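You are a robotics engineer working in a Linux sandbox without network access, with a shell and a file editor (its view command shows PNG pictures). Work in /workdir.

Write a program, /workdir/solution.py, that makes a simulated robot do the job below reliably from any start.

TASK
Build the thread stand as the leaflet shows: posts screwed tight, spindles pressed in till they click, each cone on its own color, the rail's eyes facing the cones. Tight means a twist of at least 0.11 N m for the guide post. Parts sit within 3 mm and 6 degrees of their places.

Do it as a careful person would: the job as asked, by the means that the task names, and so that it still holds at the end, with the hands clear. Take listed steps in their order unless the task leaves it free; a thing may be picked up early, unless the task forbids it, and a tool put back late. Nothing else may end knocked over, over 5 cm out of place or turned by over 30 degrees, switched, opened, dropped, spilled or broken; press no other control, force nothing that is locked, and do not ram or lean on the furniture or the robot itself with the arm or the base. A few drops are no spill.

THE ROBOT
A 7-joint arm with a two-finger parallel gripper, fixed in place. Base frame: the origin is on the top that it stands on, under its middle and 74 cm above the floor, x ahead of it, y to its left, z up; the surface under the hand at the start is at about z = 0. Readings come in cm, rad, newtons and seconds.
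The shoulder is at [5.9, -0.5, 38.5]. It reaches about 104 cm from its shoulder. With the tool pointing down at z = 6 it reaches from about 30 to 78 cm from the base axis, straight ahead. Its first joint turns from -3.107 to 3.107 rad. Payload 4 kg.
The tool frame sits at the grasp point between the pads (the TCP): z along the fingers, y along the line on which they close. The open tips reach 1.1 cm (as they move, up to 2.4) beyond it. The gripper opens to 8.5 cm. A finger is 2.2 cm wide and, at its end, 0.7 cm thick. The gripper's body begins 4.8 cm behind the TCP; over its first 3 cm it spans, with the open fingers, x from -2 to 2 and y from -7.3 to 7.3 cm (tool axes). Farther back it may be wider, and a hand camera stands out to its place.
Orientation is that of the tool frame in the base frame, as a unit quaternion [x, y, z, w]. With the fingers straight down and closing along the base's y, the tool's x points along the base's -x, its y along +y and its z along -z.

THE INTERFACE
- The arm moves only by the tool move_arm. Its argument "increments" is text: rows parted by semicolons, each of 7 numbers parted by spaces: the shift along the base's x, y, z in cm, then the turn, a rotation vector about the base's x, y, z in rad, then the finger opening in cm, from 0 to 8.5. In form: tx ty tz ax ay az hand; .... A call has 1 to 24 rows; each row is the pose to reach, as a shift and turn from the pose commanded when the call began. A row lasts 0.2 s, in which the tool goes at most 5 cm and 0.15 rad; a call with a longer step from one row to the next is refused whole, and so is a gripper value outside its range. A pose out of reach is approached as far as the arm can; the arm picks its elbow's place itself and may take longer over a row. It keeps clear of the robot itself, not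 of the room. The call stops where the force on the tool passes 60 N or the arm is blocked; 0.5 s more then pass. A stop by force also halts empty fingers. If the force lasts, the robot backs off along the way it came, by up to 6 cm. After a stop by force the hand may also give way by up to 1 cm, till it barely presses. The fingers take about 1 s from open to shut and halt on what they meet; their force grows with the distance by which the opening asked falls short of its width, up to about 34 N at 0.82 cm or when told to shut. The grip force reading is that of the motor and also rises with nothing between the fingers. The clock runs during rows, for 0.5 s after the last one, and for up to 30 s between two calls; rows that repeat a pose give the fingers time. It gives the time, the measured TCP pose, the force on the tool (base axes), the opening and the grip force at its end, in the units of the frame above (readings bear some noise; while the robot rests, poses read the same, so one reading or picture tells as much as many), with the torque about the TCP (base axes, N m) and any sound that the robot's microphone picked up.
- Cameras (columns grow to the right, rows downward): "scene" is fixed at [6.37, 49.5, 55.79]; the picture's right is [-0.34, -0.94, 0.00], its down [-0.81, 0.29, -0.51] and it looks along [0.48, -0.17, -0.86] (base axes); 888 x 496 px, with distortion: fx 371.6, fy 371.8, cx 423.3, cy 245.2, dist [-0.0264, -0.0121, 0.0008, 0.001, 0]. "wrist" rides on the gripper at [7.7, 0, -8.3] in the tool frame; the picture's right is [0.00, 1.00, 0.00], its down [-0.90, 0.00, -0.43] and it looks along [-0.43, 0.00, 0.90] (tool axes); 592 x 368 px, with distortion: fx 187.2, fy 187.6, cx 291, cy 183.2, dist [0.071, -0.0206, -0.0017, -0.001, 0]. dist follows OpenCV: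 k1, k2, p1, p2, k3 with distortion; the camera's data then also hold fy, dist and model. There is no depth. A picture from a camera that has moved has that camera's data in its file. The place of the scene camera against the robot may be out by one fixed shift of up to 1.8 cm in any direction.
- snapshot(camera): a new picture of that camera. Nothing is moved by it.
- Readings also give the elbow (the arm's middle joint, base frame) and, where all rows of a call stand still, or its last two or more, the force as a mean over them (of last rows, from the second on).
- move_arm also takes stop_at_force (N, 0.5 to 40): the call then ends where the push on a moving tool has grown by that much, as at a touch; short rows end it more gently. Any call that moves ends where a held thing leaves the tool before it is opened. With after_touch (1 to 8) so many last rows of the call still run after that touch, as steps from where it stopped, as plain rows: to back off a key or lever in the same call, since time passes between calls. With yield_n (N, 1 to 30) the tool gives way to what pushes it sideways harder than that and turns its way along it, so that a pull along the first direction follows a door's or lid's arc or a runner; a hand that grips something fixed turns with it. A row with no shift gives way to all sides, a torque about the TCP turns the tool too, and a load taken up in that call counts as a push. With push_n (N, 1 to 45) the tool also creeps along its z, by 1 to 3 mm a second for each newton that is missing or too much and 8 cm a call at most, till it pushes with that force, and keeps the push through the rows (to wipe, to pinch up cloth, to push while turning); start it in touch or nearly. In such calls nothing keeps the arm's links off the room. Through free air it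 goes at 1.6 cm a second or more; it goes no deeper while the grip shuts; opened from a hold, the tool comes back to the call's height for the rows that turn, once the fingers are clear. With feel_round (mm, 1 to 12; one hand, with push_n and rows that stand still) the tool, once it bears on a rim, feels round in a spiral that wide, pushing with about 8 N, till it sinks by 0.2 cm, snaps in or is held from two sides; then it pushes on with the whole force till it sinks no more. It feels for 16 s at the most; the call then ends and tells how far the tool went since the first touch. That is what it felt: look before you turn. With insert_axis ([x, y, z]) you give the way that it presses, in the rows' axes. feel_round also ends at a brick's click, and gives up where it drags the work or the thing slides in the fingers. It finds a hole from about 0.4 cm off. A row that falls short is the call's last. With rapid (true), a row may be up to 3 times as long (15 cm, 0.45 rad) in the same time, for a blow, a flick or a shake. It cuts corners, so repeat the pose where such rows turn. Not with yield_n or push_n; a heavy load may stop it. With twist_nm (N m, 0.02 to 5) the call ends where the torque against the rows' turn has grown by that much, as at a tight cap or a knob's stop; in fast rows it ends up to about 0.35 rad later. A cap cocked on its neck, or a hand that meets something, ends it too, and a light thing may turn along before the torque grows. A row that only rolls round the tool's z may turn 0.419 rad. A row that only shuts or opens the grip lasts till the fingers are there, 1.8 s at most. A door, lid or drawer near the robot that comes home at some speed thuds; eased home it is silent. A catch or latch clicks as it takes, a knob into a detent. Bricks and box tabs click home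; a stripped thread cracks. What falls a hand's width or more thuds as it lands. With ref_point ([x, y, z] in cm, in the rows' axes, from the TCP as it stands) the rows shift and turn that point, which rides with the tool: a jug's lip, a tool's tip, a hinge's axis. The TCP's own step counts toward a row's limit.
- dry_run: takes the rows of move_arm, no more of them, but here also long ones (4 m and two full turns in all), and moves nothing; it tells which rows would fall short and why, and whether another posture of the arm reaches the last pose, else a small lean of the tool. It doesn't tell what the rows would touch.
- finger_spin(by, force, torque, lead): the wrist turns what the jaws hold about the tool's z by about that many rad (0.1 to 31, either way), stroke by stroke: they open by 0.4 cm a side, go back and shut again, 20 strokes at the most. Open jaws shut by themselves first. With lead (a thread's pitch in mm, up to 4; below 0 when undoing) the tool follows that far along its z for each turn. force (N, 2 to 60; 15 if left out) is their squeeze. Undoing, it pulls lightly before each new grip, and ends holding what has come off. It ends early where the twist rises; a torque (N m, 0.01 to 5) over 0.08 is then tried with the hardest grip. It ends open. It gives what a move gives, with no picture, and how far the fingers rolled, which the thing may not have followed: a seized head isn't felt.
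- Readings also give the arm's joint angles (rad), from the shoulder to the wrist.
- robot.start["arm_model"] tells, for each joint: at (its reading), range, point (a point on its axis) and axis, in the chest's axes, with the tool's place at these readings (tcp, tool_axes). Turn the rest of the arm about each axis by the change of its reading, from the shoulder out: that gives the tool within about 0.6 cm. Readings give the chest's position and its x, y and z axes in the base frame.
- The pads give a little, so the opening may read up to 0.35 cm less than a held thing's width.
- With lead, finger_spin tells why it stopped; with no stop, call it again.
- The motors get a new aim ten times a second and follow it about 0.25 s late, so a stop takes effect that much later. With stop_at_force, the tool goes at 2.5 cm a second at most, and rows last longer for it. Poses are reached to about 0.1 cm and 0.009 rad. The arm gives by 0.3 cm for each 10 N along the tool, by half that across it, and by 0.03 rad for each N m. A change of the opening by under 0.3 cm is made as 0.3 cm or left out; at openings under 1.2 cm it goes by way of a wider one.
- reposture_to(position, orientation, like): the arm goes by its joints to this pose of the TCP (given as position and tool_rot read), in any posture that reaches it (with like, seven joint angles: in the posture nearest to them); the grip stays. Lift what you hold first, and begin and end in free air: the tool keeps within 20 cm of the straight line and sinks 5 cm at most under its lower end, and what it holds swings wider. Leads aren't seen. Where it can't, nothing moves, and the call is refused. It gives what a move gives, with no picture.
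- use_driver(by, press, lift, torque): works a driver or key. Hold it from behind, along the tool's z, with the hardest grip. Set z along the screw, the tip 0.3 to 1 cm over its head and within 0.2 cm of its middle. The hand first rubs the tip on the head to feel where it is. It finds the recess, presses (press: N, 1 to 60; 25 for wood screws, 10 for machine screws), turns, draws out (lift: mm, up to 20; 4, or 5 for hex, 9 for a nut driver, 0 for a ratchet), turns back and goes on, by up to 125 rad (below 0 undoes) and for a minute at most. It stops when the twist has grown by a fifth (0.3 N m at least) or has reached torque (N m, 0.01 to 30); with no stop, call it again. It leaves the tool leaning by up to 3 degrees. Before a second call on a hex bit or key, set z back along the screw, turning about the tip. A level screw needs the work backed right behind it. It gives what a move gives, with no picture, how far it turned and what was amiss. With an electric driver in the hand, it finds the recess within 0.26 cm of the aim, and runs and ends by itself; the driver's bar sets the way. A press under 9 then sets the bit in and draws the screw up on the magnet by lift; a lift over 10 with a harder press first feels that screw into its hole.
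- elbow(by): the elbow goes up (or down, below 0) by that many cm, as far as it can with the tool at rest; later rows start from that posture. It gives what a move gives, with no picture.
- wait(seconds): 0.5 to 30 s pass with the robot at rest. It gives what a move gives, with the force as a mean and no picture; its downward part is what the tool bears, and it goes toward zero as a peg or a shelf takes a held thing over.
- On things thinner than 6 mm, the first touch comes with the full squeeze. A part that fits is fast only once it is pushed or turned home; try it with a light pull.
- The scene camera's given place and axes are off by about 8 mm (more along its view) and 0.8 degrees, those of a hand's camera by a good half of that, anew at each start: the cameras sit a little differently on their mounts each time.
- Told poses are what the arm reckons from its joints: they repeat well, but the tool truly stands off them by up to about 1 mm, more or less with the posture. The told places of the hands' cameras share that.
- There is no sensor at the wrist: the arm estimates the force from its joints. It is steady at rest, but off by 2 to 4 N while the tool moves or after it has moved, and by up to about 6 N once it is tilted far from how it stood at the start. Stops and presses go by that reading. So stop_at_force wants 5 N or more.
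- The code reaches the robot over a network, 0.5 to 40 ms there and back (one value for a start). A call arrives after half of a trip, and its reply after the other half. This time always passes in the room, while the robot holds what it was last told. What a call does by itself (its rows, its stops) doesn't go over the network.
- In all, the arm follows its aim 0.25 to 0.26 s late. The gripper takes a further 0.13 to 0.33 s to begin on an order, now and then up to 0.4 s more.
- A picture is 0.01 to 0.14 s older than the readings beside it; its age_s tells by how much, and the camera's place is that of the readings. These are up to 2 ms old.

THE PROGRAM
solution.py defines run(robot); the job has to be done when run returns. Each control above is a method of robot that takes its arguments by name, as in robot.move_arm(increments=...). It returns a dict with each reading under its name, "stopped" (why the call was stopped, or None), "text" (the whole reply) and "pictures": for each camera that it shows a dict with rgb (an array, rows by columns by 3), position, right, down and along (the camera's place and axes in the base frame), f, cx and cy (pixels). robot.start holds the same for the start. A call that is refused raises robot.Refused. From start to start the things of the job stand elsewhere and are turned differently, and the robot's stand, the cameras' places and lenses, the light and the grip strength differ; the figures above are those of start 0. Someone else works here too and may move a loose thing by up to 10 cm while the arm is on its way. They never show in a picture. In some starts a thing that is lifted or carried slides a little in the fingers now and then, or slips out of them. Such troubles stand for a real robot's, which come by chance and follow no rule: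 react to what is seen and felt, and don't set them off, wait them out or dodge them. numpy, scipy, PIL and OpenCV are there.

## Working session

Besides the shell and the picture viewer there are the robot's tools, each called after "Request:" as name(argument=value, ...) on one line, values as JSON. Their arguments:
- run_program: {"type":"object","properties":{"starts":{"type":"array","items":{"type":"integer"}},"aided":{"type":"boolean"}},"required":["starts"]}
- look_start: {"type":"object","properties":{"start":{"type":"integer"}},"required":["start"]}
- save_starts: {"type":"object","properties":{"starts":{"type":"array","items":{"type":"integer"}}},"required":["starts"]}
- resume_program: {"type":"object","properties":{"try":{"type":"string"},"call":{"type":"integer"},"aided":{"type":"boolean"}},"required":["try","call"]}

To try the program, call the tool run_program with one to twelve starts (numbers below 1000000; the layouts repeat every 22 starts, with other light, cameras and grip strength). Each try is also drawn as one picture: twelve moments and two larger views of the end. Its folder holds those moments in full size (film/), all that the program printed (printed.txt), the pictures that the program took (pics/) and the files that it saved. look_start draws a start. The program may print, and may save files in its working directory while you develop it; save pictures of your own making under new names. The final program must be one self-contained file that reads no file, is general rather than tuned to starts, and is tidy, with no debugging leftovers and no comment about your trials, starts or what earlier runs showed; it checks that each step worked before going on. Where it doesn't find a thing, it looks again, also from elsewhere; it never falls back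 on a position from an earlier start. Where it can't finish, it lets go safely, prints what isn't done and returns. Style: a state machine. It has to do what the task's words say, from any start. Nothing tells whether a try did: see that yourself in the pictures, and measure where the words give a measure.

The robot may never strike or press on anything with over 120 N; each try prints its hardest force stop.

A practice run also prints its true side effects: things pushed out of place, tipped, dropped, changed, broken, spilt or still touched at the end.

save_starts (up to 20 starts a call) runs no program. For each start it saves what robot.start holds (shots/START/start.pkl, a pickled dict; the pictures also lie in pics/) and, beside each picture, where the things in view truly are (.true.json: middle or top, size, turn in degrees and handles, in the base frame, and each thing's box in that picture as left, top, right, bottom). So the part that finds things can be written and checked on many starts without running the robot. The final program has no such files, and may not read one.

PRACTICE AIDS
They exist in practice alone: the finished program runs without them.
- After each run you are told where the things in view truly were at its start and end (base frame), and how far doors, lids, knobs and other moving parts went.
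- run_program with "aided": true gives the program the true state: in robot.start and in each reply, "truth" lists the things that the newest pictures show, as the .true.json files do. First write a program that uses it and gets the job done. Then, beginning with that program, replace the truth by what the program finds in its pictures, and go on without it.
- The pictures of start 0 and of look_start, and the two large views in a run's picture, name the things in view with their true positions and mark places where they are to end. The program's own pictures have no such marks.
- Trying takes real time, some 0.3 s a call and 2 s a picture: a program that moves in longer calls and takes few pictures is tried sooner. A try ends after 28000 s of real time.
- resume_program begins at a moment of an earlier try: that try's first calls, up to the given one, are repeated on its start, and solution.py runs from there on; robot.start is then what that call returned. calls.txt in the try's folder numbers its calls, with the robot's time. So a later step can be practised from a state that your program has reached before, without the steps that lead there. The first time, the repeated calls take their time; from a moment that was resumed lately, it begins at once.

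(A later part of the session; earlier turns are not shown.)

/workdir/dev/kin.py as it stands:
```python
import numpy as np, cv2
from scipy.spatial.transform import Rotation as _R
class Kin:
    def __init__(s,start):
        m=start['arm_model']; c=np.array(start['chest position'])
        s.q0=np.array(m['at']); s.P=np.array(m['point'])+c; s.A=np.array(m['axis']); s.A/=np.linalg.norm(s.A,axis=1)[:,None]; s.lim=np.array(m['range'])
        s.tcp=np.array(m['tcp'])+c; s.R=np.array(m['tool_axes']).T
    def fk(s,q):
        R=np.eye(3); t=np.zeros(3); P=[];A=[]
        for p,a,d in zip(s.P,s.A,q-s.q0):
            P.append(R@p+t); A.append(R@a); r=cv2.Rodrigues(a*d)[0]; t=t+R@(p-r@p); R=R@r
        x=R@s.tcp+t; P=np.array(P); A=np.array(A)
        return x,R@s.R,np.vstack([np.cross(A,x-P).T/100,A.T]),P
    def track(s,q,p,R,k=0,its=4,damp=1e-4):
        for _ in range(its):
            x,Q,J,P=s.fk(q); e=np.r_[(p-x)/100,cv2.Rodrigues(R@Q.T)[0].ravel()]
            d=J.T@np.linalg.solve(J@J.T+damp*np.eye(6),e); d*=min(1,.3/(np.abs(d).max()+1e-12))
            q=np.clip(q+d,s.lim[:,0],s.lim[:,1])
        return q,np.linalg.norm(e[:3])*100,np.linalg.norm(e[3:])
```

```bash
cd /workdir && cat src/30_vision*; cat dev/mock.py
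```

```text
# ---------------------------------------------------------------- pictures

# Mean and spread of log(red/green), log(blue/green) and log(brightness), all relative to the mat.
MATERIALS = {
    "mat": ((0.0, 0.0, -0.03), (0.055, 0.065, 0.24)),
    "wood": ((0.16, -0.28, 0.15), (0.08, 0.09, 0.24)),
    "shaded wood": ((0.18, -0.26, -0.3), (0.035, 0.05, 0.25)),
    "carpet": ((0.14, -0.10, 0.0), (0.05, 0.06, 0.25)),
    "white": ((0.04, -0.11, 0.42), (0.06, 0.07, 0.16)),
    "pink": ((0.74, 0.32, -0.15), (0.20, 0.13, 0.45)),
    "yellow": ((0.13, -0.82, 0.0), (0.10, 0.22, 0.40)),
    "blue": ((-0.33, 0.33, -0.35), (0.11, 0.12, 0.45)),
    "teal": ((-0.46, -0.03, -0.05), (0.13, 0.08, 0.45)),
    "black": ((0.04, -0.08, -1.0), (0.07, 0.09, 0.32)),
    "brown": ((0.27, -0.27, -0.6), (0.08, 0.09, 0.3)),
    "red": ((0.42, -0.17, -0.05), (0.11, 0.10, 0.30)),
}
CAMOUFLAGED, HIDDEN = 1, 2  # in a cover: pixels that show a part's colour anyway; pixels with something in the way


def look_up(image, pixels):
    """The image's values at pixel positions of any array shape."""
    rows, columns = pixels[..., 1].round().astype(int), pixels[..., 0].round().astype(int)
    return image[rows.clip(0, image.shape[0] - 1), columns.clip(0, image.shape[1] - 1)]


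class View:
    """One picture with its camera. The mount is the camera's true place relative to the told one."""

    def __init__(self, picture, mount, tool=None, opening=None):
        rgb = picture["rgb"].astype(np.float32)
        self.light, self.size = (rgb / 255) ** 2.2, np.array(rgb.shape[1::-1])
        u, _, vt = np.linalg.svd(np.column_stack([picture["right"], picture["down"], picture["along"]]))
        self.told = Pose(picture["position"], u @ vt)
        self.focal = np.array([picture["f"], picture.get("fy", picture["f"])])
        self.centre = np.array([picture["cx"], picture["cy"]])
        self.distortion = np.array(picture.get("dist", np.zeros(5)))[:4]
        self.tool, self.opening = tool, opening
        logs = np.log(cv2.GaussianBlur(rgb, (0, 0), 0.6) + 10)
        self.colour = np.dstack([logs[..., 0] - logs[..., 1], logs[..., 2] - logs[..., 1], logs.mean(-1)])
        self.shares = {}
        self.remount(mount)

    def remount(self, mount):
        self.pose = self.told.nudged(mount)
        pieces = [self.tool(piece) for piece in hand_pieces(self.opening)] if self.tool else []
        self.hand = HIDDEN * self.paint(pieces, 2)

    def project(self, points, pose=None):
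        """Pixel positions of points, and whether they lie in the picture."""
        q = (pose or self.pose).local(points).astype(points.dtype)
        x, y = np.moveaxis(q[..., :2] / np.maximum(q[..., 2:], 0.05), -1, 0)
        k1, k2, p1, p2 = self.distortion
        r = np.minimum(x * x + y * y, 3.3)
        gain = 1 + k1 * r + k2 * r * r
        pixels = self.centre + self.focal * np.stack([x * gain + 2 * p1 * x * y + p2 * (r + 2 * x * x),
                                                      y * gain + 2 * p2 * x * y + p1 * (r + 2 * y * y)], -1)
        return pixels, (r < 3.3) & ((pixels > 3) & (pixels < self.size - 4)).all(-1)

    def paint(self, pieces, margin):
        """A mask of the hulls of these point sets."""
        mask = np.zeros(self.size[::-1], np.uint8)
        for piece in pieces:
            ahead = piece[self.pose.local(piece)[:, 2] > 0.3]
            if len(ahead) > 2:
                pixels = self.project(ahead)[0].clip(-3000, 3000)
                cv2.fillConvexPoly(mask, cv2.convexHull(pixels.round().astype(np.int32)), 1)
        return cv2.dilate(mask, np.ones((2 * margin + 1,) * 2, np.uint8))

    def cover(self, parts, camouflage=()):
        """A mask of what the hand and these parts hide, and of some camouflaged patches."""
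        hidden = HIDDEN * self.paint([part.pose(piece) for part in parts for piece in part.shape.pieces()], 1)
        return np.max([self.hand, hidden, CAMOUFLAGED * self.paint(camouflage, 2)], 0)

    def sample(self, image, points, cover=None):
        """The image's values at points, and whether these are in plain sight."""
        pixels, inside = self.project(points)
        return look_up(image, pixels), inside & (look_up(self.hand if cover is None else cover, pixels) == 0)

    def classify(self, mat_colour):
        """Works out each pixel's share of every material."""
        colour = self.colour - np.float32(mat_colour)
        odds = np.array([np.exp(-0.5 * (((colour - np.float32(mean)) / np.float32(spread)) ** 2).sum(-1).clip(0, 60))
                         for mean, spread in MATERIALS.values()])
        self.shares = dict(zip(MATERIALS, odds / (odds.sum(0) + 1e-7)))
        self.shares["wood"] += self.shares.pop("shaded wood")
        self.shares["red"] = cv2.morphologyEx(self.shares["red"], cv2.MORPH_CLOSE, np.ones((7, 7)))
        self.shares.update(vivid=self.share(RINGS), light=1.5 * colour[..., 2],
                           warm=2 * (colour[..., 0] - colour[..., 1]))

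    def share(self, materials):
        return np.minimum(sum(self.shares[m] for m in materials), 1)

    def find_edges(self, shape, pose, cover, reach, floor=-np.inf):
        """Looks for a shape's edges within reach (pixels) of where the pose puts them.

        Gives the edge points in the shape's frame, the pixels found, their normals, and how many were in sight.
        """
        points, tangents, outs, materials = shape.edges(pose.local(self.pose.p))
        pixels, keep = self.project(pose(points))
        along = unit(self.project(pose(points + 0.01 * unit(tangents)))[0] - pixels)
        normals = along[:, ::-1] * [1, -1]
        normals *= np.sign(((self.project(pose(points + 0.01 * outs))[0] - pixels) * normals).sum(-1))[:, None]
        steps = np.arange(-reach - 2, reach + 2.01, 0.25)
        lines = pixels[:, None] + steps[:, None] * normals[:, None]
        free = look_up(cover, lines) < np.where(np.isin(materials, [*RINGS, "brown"]), CAMOUFLAGED, HIDDEN)[:, None]
        keep &= free[:, np.abs(steps) <= 2].all(-1) & (pose(points)[:, 2] > floor)
        points, pixels, normals = points[keep], pixels[keep], normals[keep]
        if not keep.any():
            return points, pixels, normals, 0
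        materials, lines, free = materials[keep], lines[keep], free[keep]
        profiles = cv2.remap(self.light, np.float32(lines), None, cv2.INTER_LINEAR, borderMode=cv2.BORDER_REPLICATE)
        slope = np.linalg.norm(gaussian_filter1d(profiles, 3, axis=1, order=1, mode="nearest"), axis=-1)
        slope *= 460 / (profiles.mean((1, 2))[:, None] + 0.01) ** 0.55
        weight = np.ones_like(slope)
        for material in set(materials) & set(self.shares):
            rows = materials == material
            share = look_up(self.shares[material], lines[rows])
            weight[rows] = (-14 * gaussian_filter1d(share, 5, axis=1, order=1, mode="nearest")).clip(0.03, 1)
        weight *= (np.abs(steps) <= reach) * np.exp(-0.5 * (steps / reach) ** 2) * free
        peak = np.zeros_like(slope, bool)
        peak[:, 1:-1] = (slope[:, 1:-1] >= slope[:, :-2]) & (slope[:, 1:-1] > slope[:, 2:])
        merit = slope * weight * peak
        rows, best = np.arange(len(points)), merit.argmax(1).clip(1, len(steps) - 2)
        before, top, after = (slope[rows, best + k] for k in (-1, 0, 1))
        offset = steps[best] + 0.125 * ((before - after) / (before - 2 * top + after - 1e-9)).clip(-1, 1)
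        found = (top > 4) & (merit[rows, best] > 1.2)
        return points[found], (pixels + offset[:, None] * normals)[found], normals[found], len(points)


class Freedom:
    """The ways a pose may be off: spreads of shift and turn along the axes of a frame, about its origin."""

    def __init__(self, frame, spreads):
        self.frame, self.spreads = frame, np.array(spreads, float)

    def apply(self, pose, amounts):
        return self.frame.nudged(amounts * self.spreads) @ self.frame.inverse() @ pose


def fit_edges(shape, pose, freedom, views, covers, reaches=(5, 3, 2), floor=-np.inf):
    """The pose that lays a shape's edges on the pictures', and the share of edges in sight that it meets."""
    amounts, met = np.zeros(6), 0.0
    for reach in reaches:
        found = [view.find_edges(shape, freedom.apply(pose, amounts), cover, reach, floor)
                 for view, cover in zip(views, covers)]

        def misses(trial):
            moved = freedom.apply(pose, trial)
            return np.concatenate([((view.project(moved(points))[0] - pixels) * normals).sum(-1)
                                   for view, (points, pixels, normals, _) in zip(views, found)])

        counts = [len(f[0]) for f in found]
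        if sum(counts) < 8:
            return pose, 0.0
        trust = np.repeat([100 / max(n, 25) for n in counts], counts)
        for _ in range(5):
            miss = misses(amounts)
            slopes = np.column_stack([(misses(amounts + 0.01 * e) - miss) / 0.01 for e in np.eye(6)])
            weights = trust / (1 + (miss / (0.25 * reach)) ** 2)
            amounts = amounts - np.linalg.solve(slopes.T @ (weights[:, None] * slopes) + np.eye(6),
                                                slopes.T @ (weights * miss) + amounts)
        met = (np.abs(misses(amounts)) < 0.8).sum() / sum(f[3] for f in found)
    return freedom.apply(pose, amounts), met


def likeness(shape, origins, axes, views, covers, floor=-np.inf):
    """For many poses of a part: how well each patch shows its material, less what shows of it where it should not.

    Also gives how much of the part is in sight, summed over the views.
    """
    origins, axes = np.float32(origins)[:, None], np.float32(axes)[:, None]
    h, r, turn, out, rise, area = np.float32(shape.patches.T)
    low, high = shape.body
    stations = np.float32(np.r_[np.linspace(low + 0.3, high - 0.3, 6), low, high])
    widths = np.float32(shape.radius(np.clip(stations, low + 0.01, high - 0.01)))[:, None]
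    hit, weight, stray, margin = np.zeros((4, len(origins)))
    for view, cover in zip(views, covers):
        eye, own = np.float32(view.pose.p), view.share(shape.colours)
        across = unit(np.cross(axes, eye - origins))
        radial = np.cos(turn)[:, None] * np.cross(across, axes) + np.sin(turn)[:, None] * across
        points = origins + h[:, None] * axes + r[:, None] * radial
        facing = ((out[:, None] * radial + rise[:, None] * axes) * unit(eye - points)).sum(-1)
        facing = area * (facing - 0.15).clip(0) * (points[..., 2] > floor)
        facing /= facing.sum(-1, keepdims=True) + 1e-6
        for material in set(shape.patch_materials) - {"shaded"}:
            which = shape.patch_materials == material
            pixels, inside = view.project(points[:, which])
            values = look_up(own if material == "any" else view.shares[material], pixels)
            seen = inside * facing[:, which] * np.float32([1, 0.35, 0])[look_up(cover, pixels)]
            if material == "any":
                stray, margin = stray + (values * seen).sum(-1), margin + seen.sum(-1)
            else:
                hit, weight = hit + (values * seen).sum(-1), weight + seen.sum(-1)
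        middles = origins + stations[:, None] * axes
        gaps = 0.2 + 0.01 * np.linalg.norm(eye - middles, axis=-1, keepdims=True)
        to_eye = unit(eye - middles)
        lengthwise = np.cross(across, to_eye)
        beyond = lengthwise * (widths * np.abs((to_eye * axes).sum(-1, keepdims=True)) + gaps)
        ends = []
        for side in (1, -1):
            rims = middles + side * beyond
            farthest = (side * unit(rims - eye) * lengthwise[:, 3:4]).sum(-1).argmax(1)
            ends.append(rims[np.arange(len(rims)), farthest, None])
        sides = [(middles + side * (widths + gaps) * across)[:, :6] for side in (-1, 1)]
        pixels, inside = view.project(np.hstack(sides + ends))
        state = look_up(cover, pixels)
        above = middles[:, [*range(6), *range(8)], 2] > floor
        seen = inside * (state < HIDDEN) * above * np.r_[[0.05] * 12, 0.2, 0.2]
        stray, margin = stray + (look_up(own, pixels) * seen * (state == 0)).sum(-1), margin + seen.sum(-1)
    return hit / (weight + 0.1) - stray / (margin + 0.05), weight


def improve_likeness(shape, pose, freedom, views, covers, floor=-np.inf):
    """The pose of best likeness nearby, by drawing poses ever closer round the best ones."""
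    draws = np.random.default_rng(0)
    mean, spread = np.zeros(6), np.ones(6)
    origin, axis = freedom.frame.local(pose.p), pose.axis @ freedom.frame.R
    for _ in range(6):
        amounts = np.vstack([mean, mean + spread * draws.standard_normal((250, 6))])
        steps = amounts * freedom.spreads
        turns = Rotation.from_rotvec(steps[:, 3:])
        origins, axes = freedom.frame(turns.apply(origin) + steps[:, :3]), turns.apply(axis) @ freedom.frame.R.T
        merit = likeness(shape, origins, axes, views, covers, floor)[0] - 0.01 * (amounts ** 2).sum(-1)
        best = amounts[np.argsort(-merit)[:20]]
        mean, spread = best.mean(0), best.std(0) + 0.03
    return freedom.apply(pose, mean)


def floor_plan(views, images, frame, half, step):
    """What the views agree on over a level rectangle (rows along its x), NaN where none sees it."""
    xs, ys = (np.arange(-h, h + 1e-6, step) for h in half)
    points = frame(grid(xs, ys, [0])).reshape(len(xs), len(ys), 3)
    layers = []
    for view, image in zip(views, images):
        values, seen = view.sample(image, points)
        layers.append(np.where(seen[..., None], values.reshape(*seen.shape, -1), np.nan))
    return np.ma.median(np.ma.masked_invalid(layers), axis=0).filled(np.nan).astype(np.float32)


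def match_pattern(plan, frame, pattern, corner, step, yaws):
    """The pose at which a pattern, whose first cell lies at corner, best matches a square floor plan."""
    pivot, best = (len(plan) - 1) / 2, (frame, 0.0)
    for yaw in yaws:
        turned = cv2.warpAffine(plan, cv2.getRotationMatrix2D((pivot, pivot), -yaw / DEG, 1), plan.shape[1::-1],
                                borderMode=cv2.BORDER_REPLICATE)
        _, alike, _, (column, row) = cv2.minMaxLoc(cv2.matchTemplate(turned, pattern, cv2.TM_CCOEFF_NORMED))
        if alike > best[1]:
            offset = (np.array([row, column]) - pivot) * step - corner
            best = frame @ level([0, 0, 0], yaw) @ Pose([*offset, 0]), alike
    return best


def search_base(views, middle, radius):
    """The base's likeliest pose within a radius, by its pattern of colours, and how alike it is."""
    step, frame = 0.5, level(at_height(middle, BASE_TOP))
    plan = floor_plan(views, [view.colour[..., :2] for view in views], frame, [radius + 18] * 2, step)
    if np.isnan(plan).all():
        return frame, 0.0
    plan = np.where(np.isnan(plan), np.nanmedian(plan, (0, 1)), plan)
    xs, ys = (np.arange(m - h - 1, m + h + 1.01, step) for m, h in zip(BOARD_MIDDLE, BOARD_HALF))
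    cells = grid(xs, ys)
    pattern = np.zeros((len(cells), 2), np.float32)
    pattern[(np.abs(cells - BOARD_MIDDLE) < BOARD_HALF).all(-1)] = MATERIALS["wood"][0][:2]
< truncated lines 266-281 >
...ge(0, 180, 4) * DEG)[0]
    mat, alike = match_pattern(plan, frame, pattern, cells[0], step, rough.yaw + np.arange(-3, 3.1, 0.5) * DEG)
    return level(mat.p, mat.yaw + (np.pi if mat.local([0, 0, 0])[1] < 0 else 0)), alike


def search_bank(views, mat):
    """How far the table is seen to be clear on the robot's side of the mat."""
    depth, length = 16, MAT_HALF[0] + 12
    frame = mat @ Pose([0, MAT_HALF[1] + 1 + depth / 2, -MAT_TOP])
    plan = floor_plan(views, [view.share(["wood", "red"]) for view in views], frame, [length, depth / 2], 1.0)
    blocked = ~(cv2.blur(np.nan_to_num(plan[..., 0]), (1, 3)) > 0.4)
    blocked[:, -1] = True
    return Bank(mat, np.arange(-length, length + 0.5), minimum_filter1d(blocked.argmax(1), 9))


def calibrate(views, base):
    """The wrist camera's mount and the base's pose that agree best in all views, and the usual miss in pixels."""
    spreads = np.array([0.5, 0.5, 0.5, 0.01, 0.01, 0.01, 2, 2, 0.03, 0.1])
    x = np.zeros(10)

    def base_at(y):
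        return base.nudged(np.r_[y[6:9] * spreads[6:9], 0, 0, y[9] * spreads[9]])

    for reach in (12, 8, 5, 3, 2, 2):
        found = [view.find_edges(BOARD, base_at(x), view.hand, reach) for view in views]

        def misses(y):
            pose, mount = base_at(y), y[:6] * spreads[:6]
            return np.concatenate([((view.project(pose(points), view.told.nudged(mount))[0] - pixels) * normals).sum(-1)
                                   for view, (points, pixels, normals, _) in zip(views, found)] + [0.3 * y])

        x = least_squares(misses, x, loss="cauchy", f_scale=0.2 * reach, max_nfev=12).x
        for view in views:
            view.remount(x[:6] * spreads[:6])
    return x[:6] * spreads[:6], base_at(x), np.median(np.abs(misses(x)))

"""Kinematic mock: python3 dev/mock.py layout seed slip_prob [v]"""
import sys; sys.path.insert(0,'/workdir/dev')
exec(open("/workdir/dev/lib.py").read())
DS=[0,1,2,8,12,15,17,18,23,26,31,33]
import copy, traceback
from kin import Kin
CAM=Pose(CAMERA,np.column_stack([[0,1,0],unit(np.array([-.9,0,-.43])),unit(np.array([-.43,0,.9]))]))
W=None
import os; SLIDE=float(os.environ.get("SLIDE",0)); STAY=float(os.environ.get("STAY",0))
class View:
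    def __init__(s,picture,mount,tool=None,opening=None):
        s.pose=tool@CAM if tool else Pose([6.4,49.5,55.8],np.column_stack([[-.34,-.94,0],[-.81,.29,-.51],[.48,-.17,-.86]])); s.tool=tool
        s.state=[(p,p.pose) for p in W.S.parts]
    def sees(s,pt):
        q=s.pose.local(pt); return q[2]>1 and abs(q[0]/q[2])<1.45 and abs(q[1]/q[2])<.9
def noisy(pose,sd=.05): return pose.shifted(W.rng.normal(0,sd,3))
def truths(part,views):
    for v in views[::-1]:
        for p,pose in v.state:
            if p.name==part.name and v.sees(pose(UP*p.shape.length/2)): yield pose
def as_seen(part,pose,like=None):
    if part.shape is RAIL:
        if like is not None and like.axis@pose.axis<0: pose=turned_over(pose)
        return noisy(pose)
    ref=like or along(pose.p,pose.axis)
    return noisy(Pose(pose.p,swing(ref.axis,pose.axis)@ref.R))
mid=lambda part,pose:pose(UP*part.shape.length/2)
def m_search(s,part,views,near=None,radius=np.inf):
    part.pose=None
    for pose in truths(part,views):
        if all(np.linalg.norm(o.middle-mid(part,pose))>1.5 for o in s.others(part) if o.name==part.name) and (near is None or np.linalg.norm((mid(part,pose)-near)[:2])<radius):
            part.pose=as_seen(part,pose); return True
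    return False
def m_measure(s,part,views,rough=False):
    for pose in truths(part,views):
        if np.linalg.norm(mid(part,pose)-part.middle)<(2 if rough else 1) and abs(pose.axis@part.pose.axis)>.95:
            part.pose=as_seen(part,pose,part.pose); return .8
    return .1
def m_held(s,part,tool,view):
    if W.held: part.pose=as_seen(part,W.held.pose,part.pose); return .7
    return .1
def m_missing(s,part,view):
    return view.sees(part.middle) and np.linalg.norm(part.middle-view.pose.p)<50 and not any(np.linalg.norm(mid(part,p)-part.middle)<3 for p in truths(part,[view]))
def m_track(s,views):
    if any(v.sees(W.S.base.p) for v in views): s.move_base(W.S.base.shifted(W.rng.normal(0,.02,3)*[1,1,0])); return True
    return False
Scene.search,Scene.measure,Scene.measure_held,Scene.is_missing,Scene.track_base=m_search,m_measure,m_held,m_missing,m_track
Scene.classify=lambda s,v:None; Scene.learn_colour=lambda s,v:None
search_base=lambda v,m,r:(W.S.base,.9); search_mat=lambda v,m:(W.S.mat,.9); search_bank=lambda v,m:W.S.bank
calibrate=lambda v,b:(np.zeros(6),W.S.base,.1)
def square(p,tool,y):
    if p.shape is not RAIL: return y
    k=int(abs(p.pose.R[:,1]@tool.R[:,1])>.7); n=p.pose.R[:,k]*np.sign(p.pose.R[:,k]@tool.R[:,1]); R=swing(n,tool.R[:,1]); c=p.middle
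    p.pose=Pose(c+R@(p.pose.p-c),R@p.pose.R); return tool.local(c)[1]+np.array([-1,1])*RAIL.half[k]
class World:
    mock=1
    class Refused(Exception): pass
    def __init__(s,lay,seed,slip):
        s.rng=np.random.default_rng(seed*100+lay); s.slip=slip; s.t=0; s.held=None; s.width=8.5; s.heard=None; s.F=0; s.mingap=(9,''); s.events=[]
        S=s.S=pickle.load(open(f'/workdir/dev/world{lay}.pkl','rb'))
        s.S=Scene(); s.S.base=Pose(*S['base']); s.S.mat=Pose(*S['mat']); s.S.bank=Bank(s.S.mat,*S['bank']); s.S.surveyed=True
        for p,q in zip(s.S.parts,S['parts']): p.pose=Pose(*q)
        s.S.add_holder(s.S.posts); s.S.add_holder(s.S.spindles)
        s.start=dict(S['start']); s.tool=s.aim=pose_of(s.start); s.q=np.array(s.start['joint angles']); s.K=Kin(s.start); s.q=s.K.track(s.q,s.tool.p,s.tool.R)[0]; s.dry=0; s.minq6=9
        s.kin=Arm(s,s.S); s.seats=seats_of(s.S); s.fast=set()
    def reply(s,stopped=None,**k):
        r=dict(time_s=s.t,position=list(np.round(s.tool.p+s.rng.normal(0,.03,3),2)),tool_rot=list(Rotation.from_matrix(s.tool.R).as_quat()),contact_force=[0,0,round(s.F,1)],grip_width=round(s.width,2),stopped=stopped,heard=s.heard,text='',**k)
        r['joint angles']=list(s.q); s.heard=None; return r
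    def snapshot(s,camera):
        return dict(pictures={camera:dict(rgb=np.zeros((2,2,3),np.uint8))},truth=[dict(name=_NM[p.name.split()[-1]],centre=p.middle+(p.pose.R[:,0]*1.05 if p.shape is RAIL else 0),tilt=round(angle_between(p.pose.axis,UP)/DEG)) for p in s.S.parts])
    def parse(s,inc,limit):
        rows=np.array([r.split() for r in inc.split(';')],float); assert 1<=len(rows)<=24,len(rows)
        poses=[Pose(s.aim.p+r[:3],rot(r[3:6])@s.aim.R) for r in rows]
        for a,b in zip([s.aim]+poses,poses):
            if limit and (np.linalg.norm(a.p-b.p)>5 or np.linalg.norm(rotvec(a.R@b.R.T))>.15): s.events.append('REFUSED'); raise s.Refused('step too long')
        return poses,rows[:,6]
    def dry_run(s,increments):
        poses,_=s.parse(increments,False); q=s.q; bad=False; s.dry+=1; a=s.aim
        for p in poses:
            n=int(np.linalg.norm(rotvec(p.R@a.R.T))/.15)+1
            for t in np.arange(1,n+1)/n: q,e,f=s.K.track(q,a.p+t*(p.p-a.p),rot(t*rotvec(p.R@a.R.T))@a.R,its=5)
            a=p; bad|=e>.3 or f>.02
        return dict(text='rows fall short' if bad else 'ok')
    def floor_gap(s,part,pose):
        """height of a part over its support, and the seat it is in"""
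        S=s.S; loc=S.base.inverse()@pose; best=None
        for seat in s.seats:
            if seat.shape is RAIL and part.shape is RAIL:
                h=np.array(sorted(loc(RAIL.hole_centres),key=lambda h:h[0])); off=np.linalg.norm(h[:,:2]-STUDS,axis=1).max(); z=h[:,2].min()-.65
                if off<1.2 and z>14: return z-(seat.home if off<.12 or z<15.7 else seat.entry),seat
            elif part.name==seat.parts[0].name and pose.axis[2]>.99:
                off=np.linalg.norm(loc.p[:2]-seat.place); tol={POST:.15,SPINDLE:.08,CUSHION:.12}.get(part.shape,.4)
                if off<.9: return loc.p[2]-((seat.home-.15*(part in s.fast and part.shape is SPINDLE)) if off<tol or loc.p[2]<seat.entry-.3 else seat.entry),seat
        if pose.axis[2]>.98:
            g=float(S.ground(pose.p)); return pose.p[2]-g+(1.4 if g==HOLDER_TOP and part.shape in(POST,SPINDLE) else 0),None
        b=part.shape.balls(); c=pose(b[:,:3]); return (c[:,2]-b[:,3]-S.ground(c)).min(),None
    def drop(s,part,msg):
        for _ in range(300):
            c=part.middle+s.rng.normal(0,4,3); lying=s.rng.random()<(.95 if part.shape in(POST,SPINDLE,RAIL) else .6) or part.shape is RAIL
            if lying:
                o,a=s.S.lying(part.shape,c[None],heading(s.rng.uniform(0,7))[None]); pose=along(o[0],a[0])
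                if part.shape is RAIL and s.rng.random()<.5: pose=pose@level([0,0,0],np.pi)
            else: pose=Pose(at_height(c,s.S.ground(c)))
            b=part.shape.balls()
            if s.S.clearance(pose(b[:,:3])+.12*UP,b[:,3],[part],10)>0: break
        part.pose=pose; s.events.append(f'{msg} {part.name} {"lying" if lying else "up"} z{part.middle[2]:.1f}'); _say('   WORLD',s.events[-1],part.middle)
    def fingers(s,want):
        if s.held and want>s.width+.2:
            p,s.held=s.held,None; gap,seat=s.floor_gap(p,p.pose)
            if gap>1.2 or (not seat and p.upright and p.shape in(POST,SPINDLE) and s.S.ground(p.pose.p)!=HOLDER_TOP): s.drop(p,'DROPPED')
            else: p.pose=p.pose.shifted(-gap*UP)
        if want<s.width and not s.held:
            for p in s.S.parts:
                pts=s.tool(grid([-1,0,1],np.arange(-4.2,4.2,.05),[-1,0,1,1.8])); inside=p.distance(pts)<=.001
                if inside.any():
                    y=s.tool.local(pts[inside])[:,1]
                    if want<np.ptp(y) and np.abs(y).max()<s.width/2+.1:
                        y=square(p,s.tool,y); p.pose=p.pose.shifted(-s.tool.R[:,1]*(y.max()+y.min())/2); s.held=p; s.grip=s.tool.inverse()@p.pose; s.width=np.ptp(y); s.z0=s.tool.p[2]; s.will=s.rng.random()<s.slip; s.when=s.rng.uniform(2,40); s.went=0; s.stay=s.rng.random()<STAY and s.rng.choice([2.1,3.4])
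        if not s.held: s.width=want
    def move_arm(s,increments,stop_at_force=None,push_n=None,feel_round=None,insert_axis=None):
        poses,hands=s.parse(increments,True); s.t+=.5; s.fingers(hands[0]); F0=s.F
        if feel_round and s.held:
            s.t+=10; gap,seat=s.floor_gap(s.held,s.held.pose); off=(s.S.base([*seat.place,0])-s.held.pose.p)*[1,1,0] if seat else UP
            if np.linalg.norm(off)<.35:
                s.tool=s.aim=s.tool.shifted(off); s.tool=s.aim=s.tool.shifted(-s.floor_gap(s.held,s.tool@s.grip)[0]*UP); s.held.pose=s.tool@s.grip
                return s.reply('it sank and bears again')
            return s.reply()
        for goal in poses:
            a=s.aim; n=int(np.linalg.norm(goal.p-a.p)/(.1 if stop_at_force else 1))+1; s.t+=.2
            for t in np.arange(1,n+1)/n:
                last=s.tool; s.aim=s.tool=Pose(a.p+t*(goal.p-a.p),rot(t*rotvec(goal.R@a.R.T))@a.R); s.F=0
                if t==1:
                    s.q,e,f=s.K.track(s.q,s.tool.p,s.tool.R,its=6); s.minq6=min(s.minq6,s.q[5])
                    if e>.3 or f>.02: s.events.append(f'OUT OF REACH {_REC[0].n} {s.q.round(1)}')
                if s.held:
                    p=s.held
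                    if s.stay and p not in s.fast and s.tool.p[2]>last.p[2] and s.tool.p[2]-s.z0<s.stay and (p.upright or 'cone' in p.name) and p.shape is not CUSHION:
                        s.grip=s.tool.inverse()@p.pose; s.events.append(f'stay {p.name}')
                    elif s.went>.3: s.stay=0
                    gap,seat=s.floor_gap(p,s.tool@s.grip)
                    if p in s.fast: gap=(s.tool@s.grip).p[2]-p.pose.p[2]; s.tool=s.tool.shifted(-gap*UP); s.F=-18*gap
                    elif gap<0: s.tool=s.tool.shifted(-gap*UP); s.F=-18*gap
                    if seat and p.shape is SPINDLE and s.F>25 and p not in s.fast and (s.tool@s.grip).p[2]-s.S.base.p[2]<-1: s.fast.add(p); s.heard='snap'
                    p.pose=s.tool@s.grip; s.went+=np.linalg.norm(s.tool.p-last.p)
                    if s.will and s.went>s.when and gap>1.5 and s.rng.random()<SLIDE:
                        s.will=False; d=min(s.rng.uniform(.5,3.2),gap-.1,3.2 if p.shape in (POST,SPINDLE) or 'cone' in p.name else .8)
                        s.grip=s.tool.inverse()@p.pose.shifted(-d*UP); p.pose=s.tool@s.grip; s.events.append(f'slide {p.name} {d:.1f}')
                    if s.will and s.went>s.when and gap>1.5:
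                        s.held=None; s.width=0; s.drop(p,'slip'); s.aim=s.tool; return s.reply('the held thing left the tool')
                    if s.F>60 or stop_at_force and s.F-F0>stop_at_force: s.aim=s.tool; s.F=0; return s.reply('the force on the tool changed')
                if t==1:
                    b=hand_balls(s.width); c=s.tool(b[:,:3]); r=b[:,3]
                    for o in s.S.others(s.held):
                        g=(o.distance(c)-r).min()
                        if s.held and not(seat and (o.shape is SPINDLE or o.shape is POST and p.shape is RAIL)):
                            own=p.shape.balls(); g=min(g,(o.distance(p.pose(own[:,:3]))-own[:,3]).min())
                        if g<s.mingap[0] and s.width>.1: s.mingap=(round(float(g),2),o.name,_REC[0].n)
                    g=min((c[:,2]-r-s.S.ground(c)).min(),(s.S.bank.distance(c)-r).min())
                    if g<s.mingap[0]: s.mingap=(round(float(g),2),'ground',_REC[0].n)
        return s.reply()
    def finger_spin(s,by,lead,torque):
        p=s.held; s.t+=120; s.held=None; s.width+=.8
        if p and s.floor_gap(p,p.pose)[1] and p.pose.p[2]-s.S.base.p[2]<.6:
            d=s.S.base.p[2]-p.pose.p[2]; p.pose=p.pose.shifted(d*UP); s.tool=s.aim=s.tool.shifted(d*UP); s.fast.add(p)
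            return s.reply('the twist at the wrist rose to the torque asked for',**{'fingers rolled':25 if d<-.2 else .5})
        if p: s.drop(p,'SPUN OFF')
        return s.reply('the grip shut on nothing',**{'fingers rolled':1})
    def elbow(s,by):
        for _ in range(60):
            if abs(s.q[2])<.25: break
            n=np.linalg.svd(s.K.fk(s.q)[2])[2][-1]; q,e,f=s.K.track(s.q-.05*n*np.sign(n[2]*s.q[2]),s.tool.p,s.tool.R)
            if e>.1 or f>.01: break
            s.q=q
        s.t+=4; return s.reply()
_src=open('/workdir/dev/patch.py').read().replace('_LIMIT = 1300','_LIMIT = 4000'); exec(_src)
def one(lay,seed,slip,verbose=False):
    global W
    W=World(lay,seed,slip); _print(f'--- layout {lay} seed {seed}')
    try: run(W)
    except Exception: _print("".join(traceback.format_exc().splitlines(True)[-7:]))
    bad=[seat.name for seat in W.seats if not any(seat.holds(p,W.S.base) and (p in W.fast or p.shape not in(POST,SPINDLE)) for p in seat.parts)]
    _print('RESULT',lay,seed,'OK' if not bad else f'FAIL {len(bad)} {bad[0]}','gap',W.mingap,'dry',W.dry,f'q6 {W.minq6:.2f}',[e for i,e in enumerate(W.events) if e not in W.events[i-1:i]])
    open(f'/tmp/mock_{lay}_{seed}.txt','w').write('\n'.join(_LINES))
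if __name__=='__main__':
    for lay in (sorted(DS) if sys.argv[1]=='all' else map(int,sys.argv[1].split(','))): one(lay,int(sys.argv[2]),float(sys.argv[3]))
```

```bash
cd /workdir && cat dev/patch.py dev/cases.py dev/replay.py /tmp/p62.py; cat build.sh; ls runs | tail -30; cat /tmp/rp1.txt /tmp/rp2.txt
```

```text
# ================= DEV ONLY =================
import pickle as _pk, time as _tm
np.set_printoptions(suppress=True, precision=2, linewidth=200)
_LIMIT = 1300
_NM = {'post': 'guide post', 'spindle': 'cone spindle', 'cone': 'quilting cone', 'pincushion': 'round pincushion', 'rail': 'thread guide rail'}
class _Out(BaseException): pass
class _Rec:
    def __init__(s, r):
        s.r = r; s.Refused = r.Refused; s.start = r.start; s.log = [('start', {}, s.slim(r.start))]; s.truth = []; s.n = 0; s.job = None; s.t = 0; s.real = {}; s.text = []
    def slim(s, d):
        d = dict(d)
        if d.get('pictures'): d['pictures'] = {k: {**v, 'rgb': None} for k, v in d['pictures'].items()}
        return d
    def __getattr__(s, name):
        def call(**kw):
            s.n += 1; t0 = _tm.time()
            if s.t > _LIMIT: raise _Out
            try: r = getattr(s.r, name)(**kw)
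            except s.Refused as e:
                s.log.append((name, kw, str(e))); _say('   REFUSED', name, str(e)[:200]); raise
            s.real[name] = s.real.get(name, 0) + _tm.time() - t0
            s.log.append((name, kw, s.slim(r))); s.t = r.get('time_s') or s.t
            if name == 'snapshot': s.truth = r.get('truth') or []
            elif name == 'dry_run':
                if 'fall short' in r['text']: _say(f'   #{s.n} dry', r['text'][:160])
            elif r['stopped'] or r.get('heard') or len(kw) > 1 or abs(r['contact_force'][2]) > 7 or name != 'move_arm':
                o = {k[:6]: v for k, v in kw.items() if k not in ('increments', 'insert_axis')}
                _say(f'   #{s.n}', name[:6], o, r['position'], 'F', r['contact_force'], 'w', r['grip_width'], (r['stopped'] or '')[:60], r.get('heard') or '', r.get('fingers rolled') or '')
            return r
        return call
_LINES = []; _print = print
def _say(*a): _LINES.append(' '.join(map(str, a)))
def print(*a):
    import sys, traceback
    e = sys.exc_info()[1]
    if e is not None and not isinstance(e, (Setback, _REC[0].Refused)): _say(traceback.format_exc()); _print('BUG', traceback.format_exc()[-400:])
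    _say('!!', *a); _print(f'[{_REC[0].t:.0f}]', *a)
_REC = [None]
def _err(p):
    if p.pose is None: return 'none'
    c = p.middle + (p.pose.R[:, 0] * 1.05 if p.shape is RAIL else 0)
    T = [t for t in _REC[0].truth if t['name'] == _NM[p.name.split()[-1]]]
    tilt = np.arccos(np.clip(p.pose.axis[2], -1, 1)) / DEG
    if not T: return f'at {c} tilt {tilt:.1f}'
    t = min(T, key=lambda t: np.linalg.norm(c - t['centre']))
    return f"at {c} err {c - t['centre']} tilt {tilt:.1f}/{t.get('tilt')}" + (f" yaw {bearing(p.pose.axis) / DEG:.1f}/{t.get('yaw')}" if tilt > 45 else '')
def _wrap(cls, name, after):
    f = getattr(cls, name)
    def g(*a, **k):
        r = f(*a, **k); after(r, *a, **k); return r
    g.__name__ = name; setattr(cls, name, g)
def _patch():
    depth = [0]
    for n in [n for n in vars(Job) if not n.startswith('_') and n not in ('run', 'height', 'find_parts', 'withdraw', 'measure_in_hand', 'look_round', 'seen_seated', 'locate')]:
        def mk(f, n):
            def g(s, *a):
                _say(f'== {n} #{_REC[0].n} t={_REC[0].t:.0f} {s.part.name if s.part else ""} q={np.round(s.arm.joints, 1)[2:]}'); return f(s, *a)
            g.__name__ = n; return g
        setattr(Job, n, mk(getattr(Job, n), n))
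    f0 = Scene.search
    def srch(s, p, *a, **k):
        depth[0] += 1; r = f0(s, p, *a, **k); depth[0] -= 1; _say('   search', p.name, r, _err(p)); return r
    Scene.search = srch
    _wrap(Scene, 'measure', lambda r, s, p, v, rough=False: depth[0] or _say(f'   measure #{_REC[0].n} {p.name} q={r:.2f}', _err(p)))
    _wrap(Scene, 'measure_held', lambda r, s, p, t, v: _say(f'   held #{_REC[0].n} q={r:.2f} slid', t.local(p.middle) - _REC[0].job.arm.grip(UP * p.shape.length / 2), rotvec((t.inverse() @ p.pose).R @ _REC[0].job.arm.grip.R.T) / DEG, _err(p)))
    def tb(r, s, v):
        T = [t for t in _REC[0].truth if 'base' in t['name']]
        _say('   base', r, s.base.p, f'{s.base.yaw / DEG:.2f}', T and s.base([*BOARD_MIDDLE, -.7]) - T[0]['centre'])
    _wrap(Scene, 'track_base', tb)
    _wrap(Scene, 'is_missing', lambda r, s, p, v: r and _say('   missing', p.name, _err(p)))
    _wrap(Job, 'calibrate_closely', lambda r, s: tb(list(map(float, np.round(s.scene.mount, 4))), s.scene, 0))
    _wrap(Job, 'make_plan', lambda r, s: _say(f'   plan roll {s.arm.roll(s.plan.pick) / DEG:.0f} tilt {tilt_of(s.plan.pick) / DEG:.0f} hold {s.plan.grip.inverse().p}', s.plan.goal and f'-> seated {s.plan.seated} {s.plan.goal.p} roll {s.arm.roll(s.plan.goal @ s.plan.grip.inverse()) / DEG:.0f} tilt {tilt_of(s.plan.goal @ s.plan.grip.inverse()) / DEG:.0f}'))
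    _wrap(Job, 'sink', lambda r, s: _say(f'   sunk -> {r.__name__} h={s.height():.2f} off', s.scene.base.local(s.part.pose.p)[:2] - s.seat.place))
    _wrap(Job, 'seen_seated', lambda r, s: _say(f'   seated {r} off', (s.scene.base.local(s.part.middle)[:2] - s.seat.place).round(2)))
    _wrap(Job, 'accept', lambda r, s: _print(f'{s.part.name.split()[0][:5]}@{_REC[0].t:.0f}', end=' '))
def run(robot):
    if _REC[0] is None: _patch()
    rec = _REC[0] = _Rec(robot); job = rec.job = Job(rec); t0 = _tm.time(); del _LINES[:]
    try: job.run()
    except _Out: _print('OUT OF TIME')
    finally:
        if type(robot).__name__ != 'World':
            _pk.dump(rec.log, open('log.pkl', 'wb')); open('trace.txt', 'w').write('\n'.join(_LINES))
        _print(f'real {_tm.time() - t0:.0f}s cpu {_tm.process_time():.0f}s calls {rec.n} robot {rec.t:.0f}', {k: int(v) for k, v in rec.real.items()})
exec(open('/workdir/dev/lib.py').read())
_NM = {'post': 'guide post', 'spindle': 'cone spindle', 'cone': 'quilting cone', 'pincushion': 'round pincushion', 'rail': 'thread guide rail'}
RUNS={}
def cases(run):
    if run not in RUNS:
        R=RUNS[run]=Run(run); R.cases=pickle.load(open(R.d+'/cases.pkl','rb'))
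        for c in R.cases: c['run']=run
    return RUNS[run].cases
def ortho(q):
    u,_,vt=np.linalg.svd(q[1]); return Pose(q[0],u@vt)
def setup(c):
    R=RUNS[c['run']]; st=c['state']; S=R.S=Scene(); S.mount,S.mat_colour=st['mount'],st['mc']; S.base,S.mat=ortho(st['base']),ortho(st['mat']); S.bank=Bank(S.mat,*st['bank'])
    S.holders=[Block(Pose(*p),n,o) for p,n,o in st['holders']]; S.surveyed=True
    for p,(q,p.home,p.done) in zip(S.parts,st['parts']): p.pose=q and ortho(q)
    return S,(S.parts[c['part']] if c['part'] is not None else None),[R.view(n) for n in c['views']]
def sane(c): return abs(np.linalg.det(c['state']['base'][1])-1)<1e-3
def centre(p): return p.middle+(p.pose.R[:,0]*1.05 if p.shape is RAIL else 0)
def truth(c,p):
    L=RUNS[c['run']].L; T=[t for n in c['views'] for t in L[n][2].get('truth',[]) if t['name']==_NM[p.name.split()[-1]]]
    return min(T,key=lambda t:np.linalg.norm(centre(p)-t['centre'])) if T else None
def bias(c):
    L=RUNS[c['run']].L; b=ortho(c['state']['base'])
    for n in range(c['n'],0,-1):
        for t in (L[n][2].get('truth',[]) if L[n][0]=='snapshot' else []):
            if 'base' in t['name']: return b([*BOARD_MIDDLE,-.7])-t['centre']
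def report(c,p):
    if p.pose is None: return 'none'
    t=truth(c,p); tilt=angle_between(p.pose.axis,UP)/DEG
    return f"{centre(p).round(2)} err {(centre(p)-t['centre']-bias(c)).round(2)} tilt {tilt:.1f}/{t['tilt']}" if t else f'{centre(p)} no truth'
def case(run,n,kind,k=0): return [c for c in cases(run) if c['n']==n and c['kind']==kind][k]
ALL=[f'018_start{s}' for s in (0,1,2,5,6,11,15,17)]
"""python3 dev/replay.py run...: replays a try with its own program and saves each vision call's inputs as cases.pkl"""
import sys,pickle,glob,json,cv2,numpy as np,os
class End(BaseException): pass
def replay(run):
    d=f'/workdir/runs/{run}'; src=open(d+'/solution.py').read().split('# ================= DEV ONLY')[0]; G={}; exec(compile(src,'sol','exec'),G); G['print']=lambda *a:None
    L=pickle.load(open(d+'/log.pkl','rb'))
    files=sorted(glob.glob(d+'/pics/*.png'),key=lambda f:int(f.split('/')[-1].split('_')[0]))[2:]
    files=dict(zip([i for i,l in enumerate(L) if l[0]=='snapshot'],files))
    class Rb:
        class Refused(Exception): pass
        start=L[0][2]; n=0
        def __getattr__(s,name):
            def call(**kw):
                s.n+=1
                if s.n>=len(L) or L[s.n][0]!=name: print('diverged',s.n); raise End
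                r=L[s.n][2]
                if isinstance(r,str): raise s.Refused(r)
                if name=='snapshot': r=dict(r,pictures={k:dict(v,rgb=cv2.imread(files[s.n])[:,:,::-1],n=s.n) for k,v in r['pictures'].items()})
                return r
            return call
    rb=Rb(); V=G['View']; i0=V.__init__
    def init(s,p,*a): i0(s,p,*a); s.n=p['n']
    V.__init__=init; S=G['Scene']; cases=[]; depth=[0]; pp=lambda p:p and (p.p.copy(),p.R.copy())
    def state(s): return dict(mount=s.mount,mc=s.mat_colour,base=pp(s.base),mat=pp(s.mat),bank=s.bank and (s.bank.stations,s.bank.clear),holders=[(pp(h.pose),h.normals,h.offsets) for h in s.holders],parts=[(pp(p.pose),p.home,p.done) for p in s.parts])
    def hook(name):
        f=getattr(S,name)
        def g(s,*a,**k):
            st=state(s) if not depth[0] else None; depth[0]+=1; r=f(s,*a,**k); depth[0]-=1
            if st:
                part=a[0] if name!='track_base' else None; vs=a[0] if name=='track_base' else a[2] if name=='measure_held' else a[1]; vs=vs if isinstance(vs,list) else [vs]
                cases.append(dict(kind=name,n=rb.n,state=st,part=part and s.parts.index(part),views=[v.n for v in vs],args=a[2:] if name in('measure','search') else (),kw=k,result=r,pose=pp(part.pose if part else s.base),caller=sys._getframe(1).f_code.co_name))
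            return r
        setattr(S,name,g)
    for n in('measure','measure_held','search','is_missing','track_base'): hook(n)
    try: G['run'](rb)
    except End: pass
    pickle.dump(cases,open(d+'/cases.pkl','wb')); print(run,len(cases),'cases',rb.n,'/',len(L)-1)
for r in sys.argv[1:]: replay(r)
exec(open('/workdir/dev/cases.py').read())
run='020_start62'; C=cases(run)
class Rb: pass
for n in (209,220):
    c=[c for c in C if c['n']==n and c['kind']=='measure'][-1]; S,p,vs=setup(c); p.pose=ortho(c['pose'])
    rb=Rb(); rb.start=RUNS[run].L[0][2]; arm=Arm(rb,S); arm.note(RUNS[run].reply(n)); P=Planner(arm); seat=seats_of(S)[-1]
    print(n,'mat-local rail',S.mat.local(p.middle),'base-local',S.base.local(p.middle),'bank clear',np.interp(S.mat.local(p.middle)[0]+np.arange(-12,13,3),S.bank.stations,S.bank.clear))
    for fetch in (False,True):
        pl=list(P.picks(p,fetch)); print(' fetch',fetch,len(pl))
        for cost,plan in pl[:12]:
            way=[plan.pick.shifted(-b*plan.pick.axis) for b in (0,1.5,3,5,7)]
            balls=hand_balls(plan.opening); pts=np.array([t(balls[:,:3]) for t in way])
            print('   ',round(cost,1),plan.grip.inverse().p,'tilt',round(tilt_of(plan.pick)/DEG),'roll',round(arm.roll(plan.pick)/DEG),'open',plan.opening,'bank',(S.bank.distance(pts)-balls[:,3]).min().round(2),'others',min((o.distance(pts)-balls[:,3]).min() for o in S.others(p)).round(2))
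    print(' seat',P.to_seat(p,seat),'free',P.to_free_spot(p,seat))
    out=[]
    for cost,hold,width in P.grips(p,True):
        for lean in np.arange(-18,19,3)*DEG:
            pick=p.pose@level([0,0,0],lean)@hold
            if tilt_of(pick)>1: continue
            way=[pick.shifted(-b*pick.axis) for b in (0,1.5,3,5,7)]; balls=hand_balls(width+.9); pts=np.array([t(balls[:,:3]) for t in way])
            a=(S.bank.distance(pts)-balls[:,3]).min(); b=min((o.distance(pts)-balls[:,3]).min() for o in S.others(p))
            out.append((min(a,b).round(2),a.round(2),b.round(2),round(hold.p[2]-11.6,1),round(lean/DEG),P.workable(pick,2),np.round(arm.wrist(pick),2),P.lift_off_ground(p,pick,width) is not None))
    for o in sorted(out,key=lambda o:-o[0])[:24]: print('     ',*o)
#!/bin/bash
cd /workdir; cat src/*.py > solution.py
if [ "$1" != final ]; then cat dev/patch.py >> solution.py; fi
python3 -m py_compile solution.py && wc -l solution.py
019_start3
019_start4
019_start5
019_start7
019_start8
019_start9
020_start44
020_start45
020_start49
020_start50
020_start58
020_start59
020_start60
020_start61
020_start62
020_start63
020_start64
020_start65
021_start1
021_start13
021_start44
021_start45
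021_start5
021_start50
021_start59
021_start60
021_start62
021_start65
021_start7
021_start8
```

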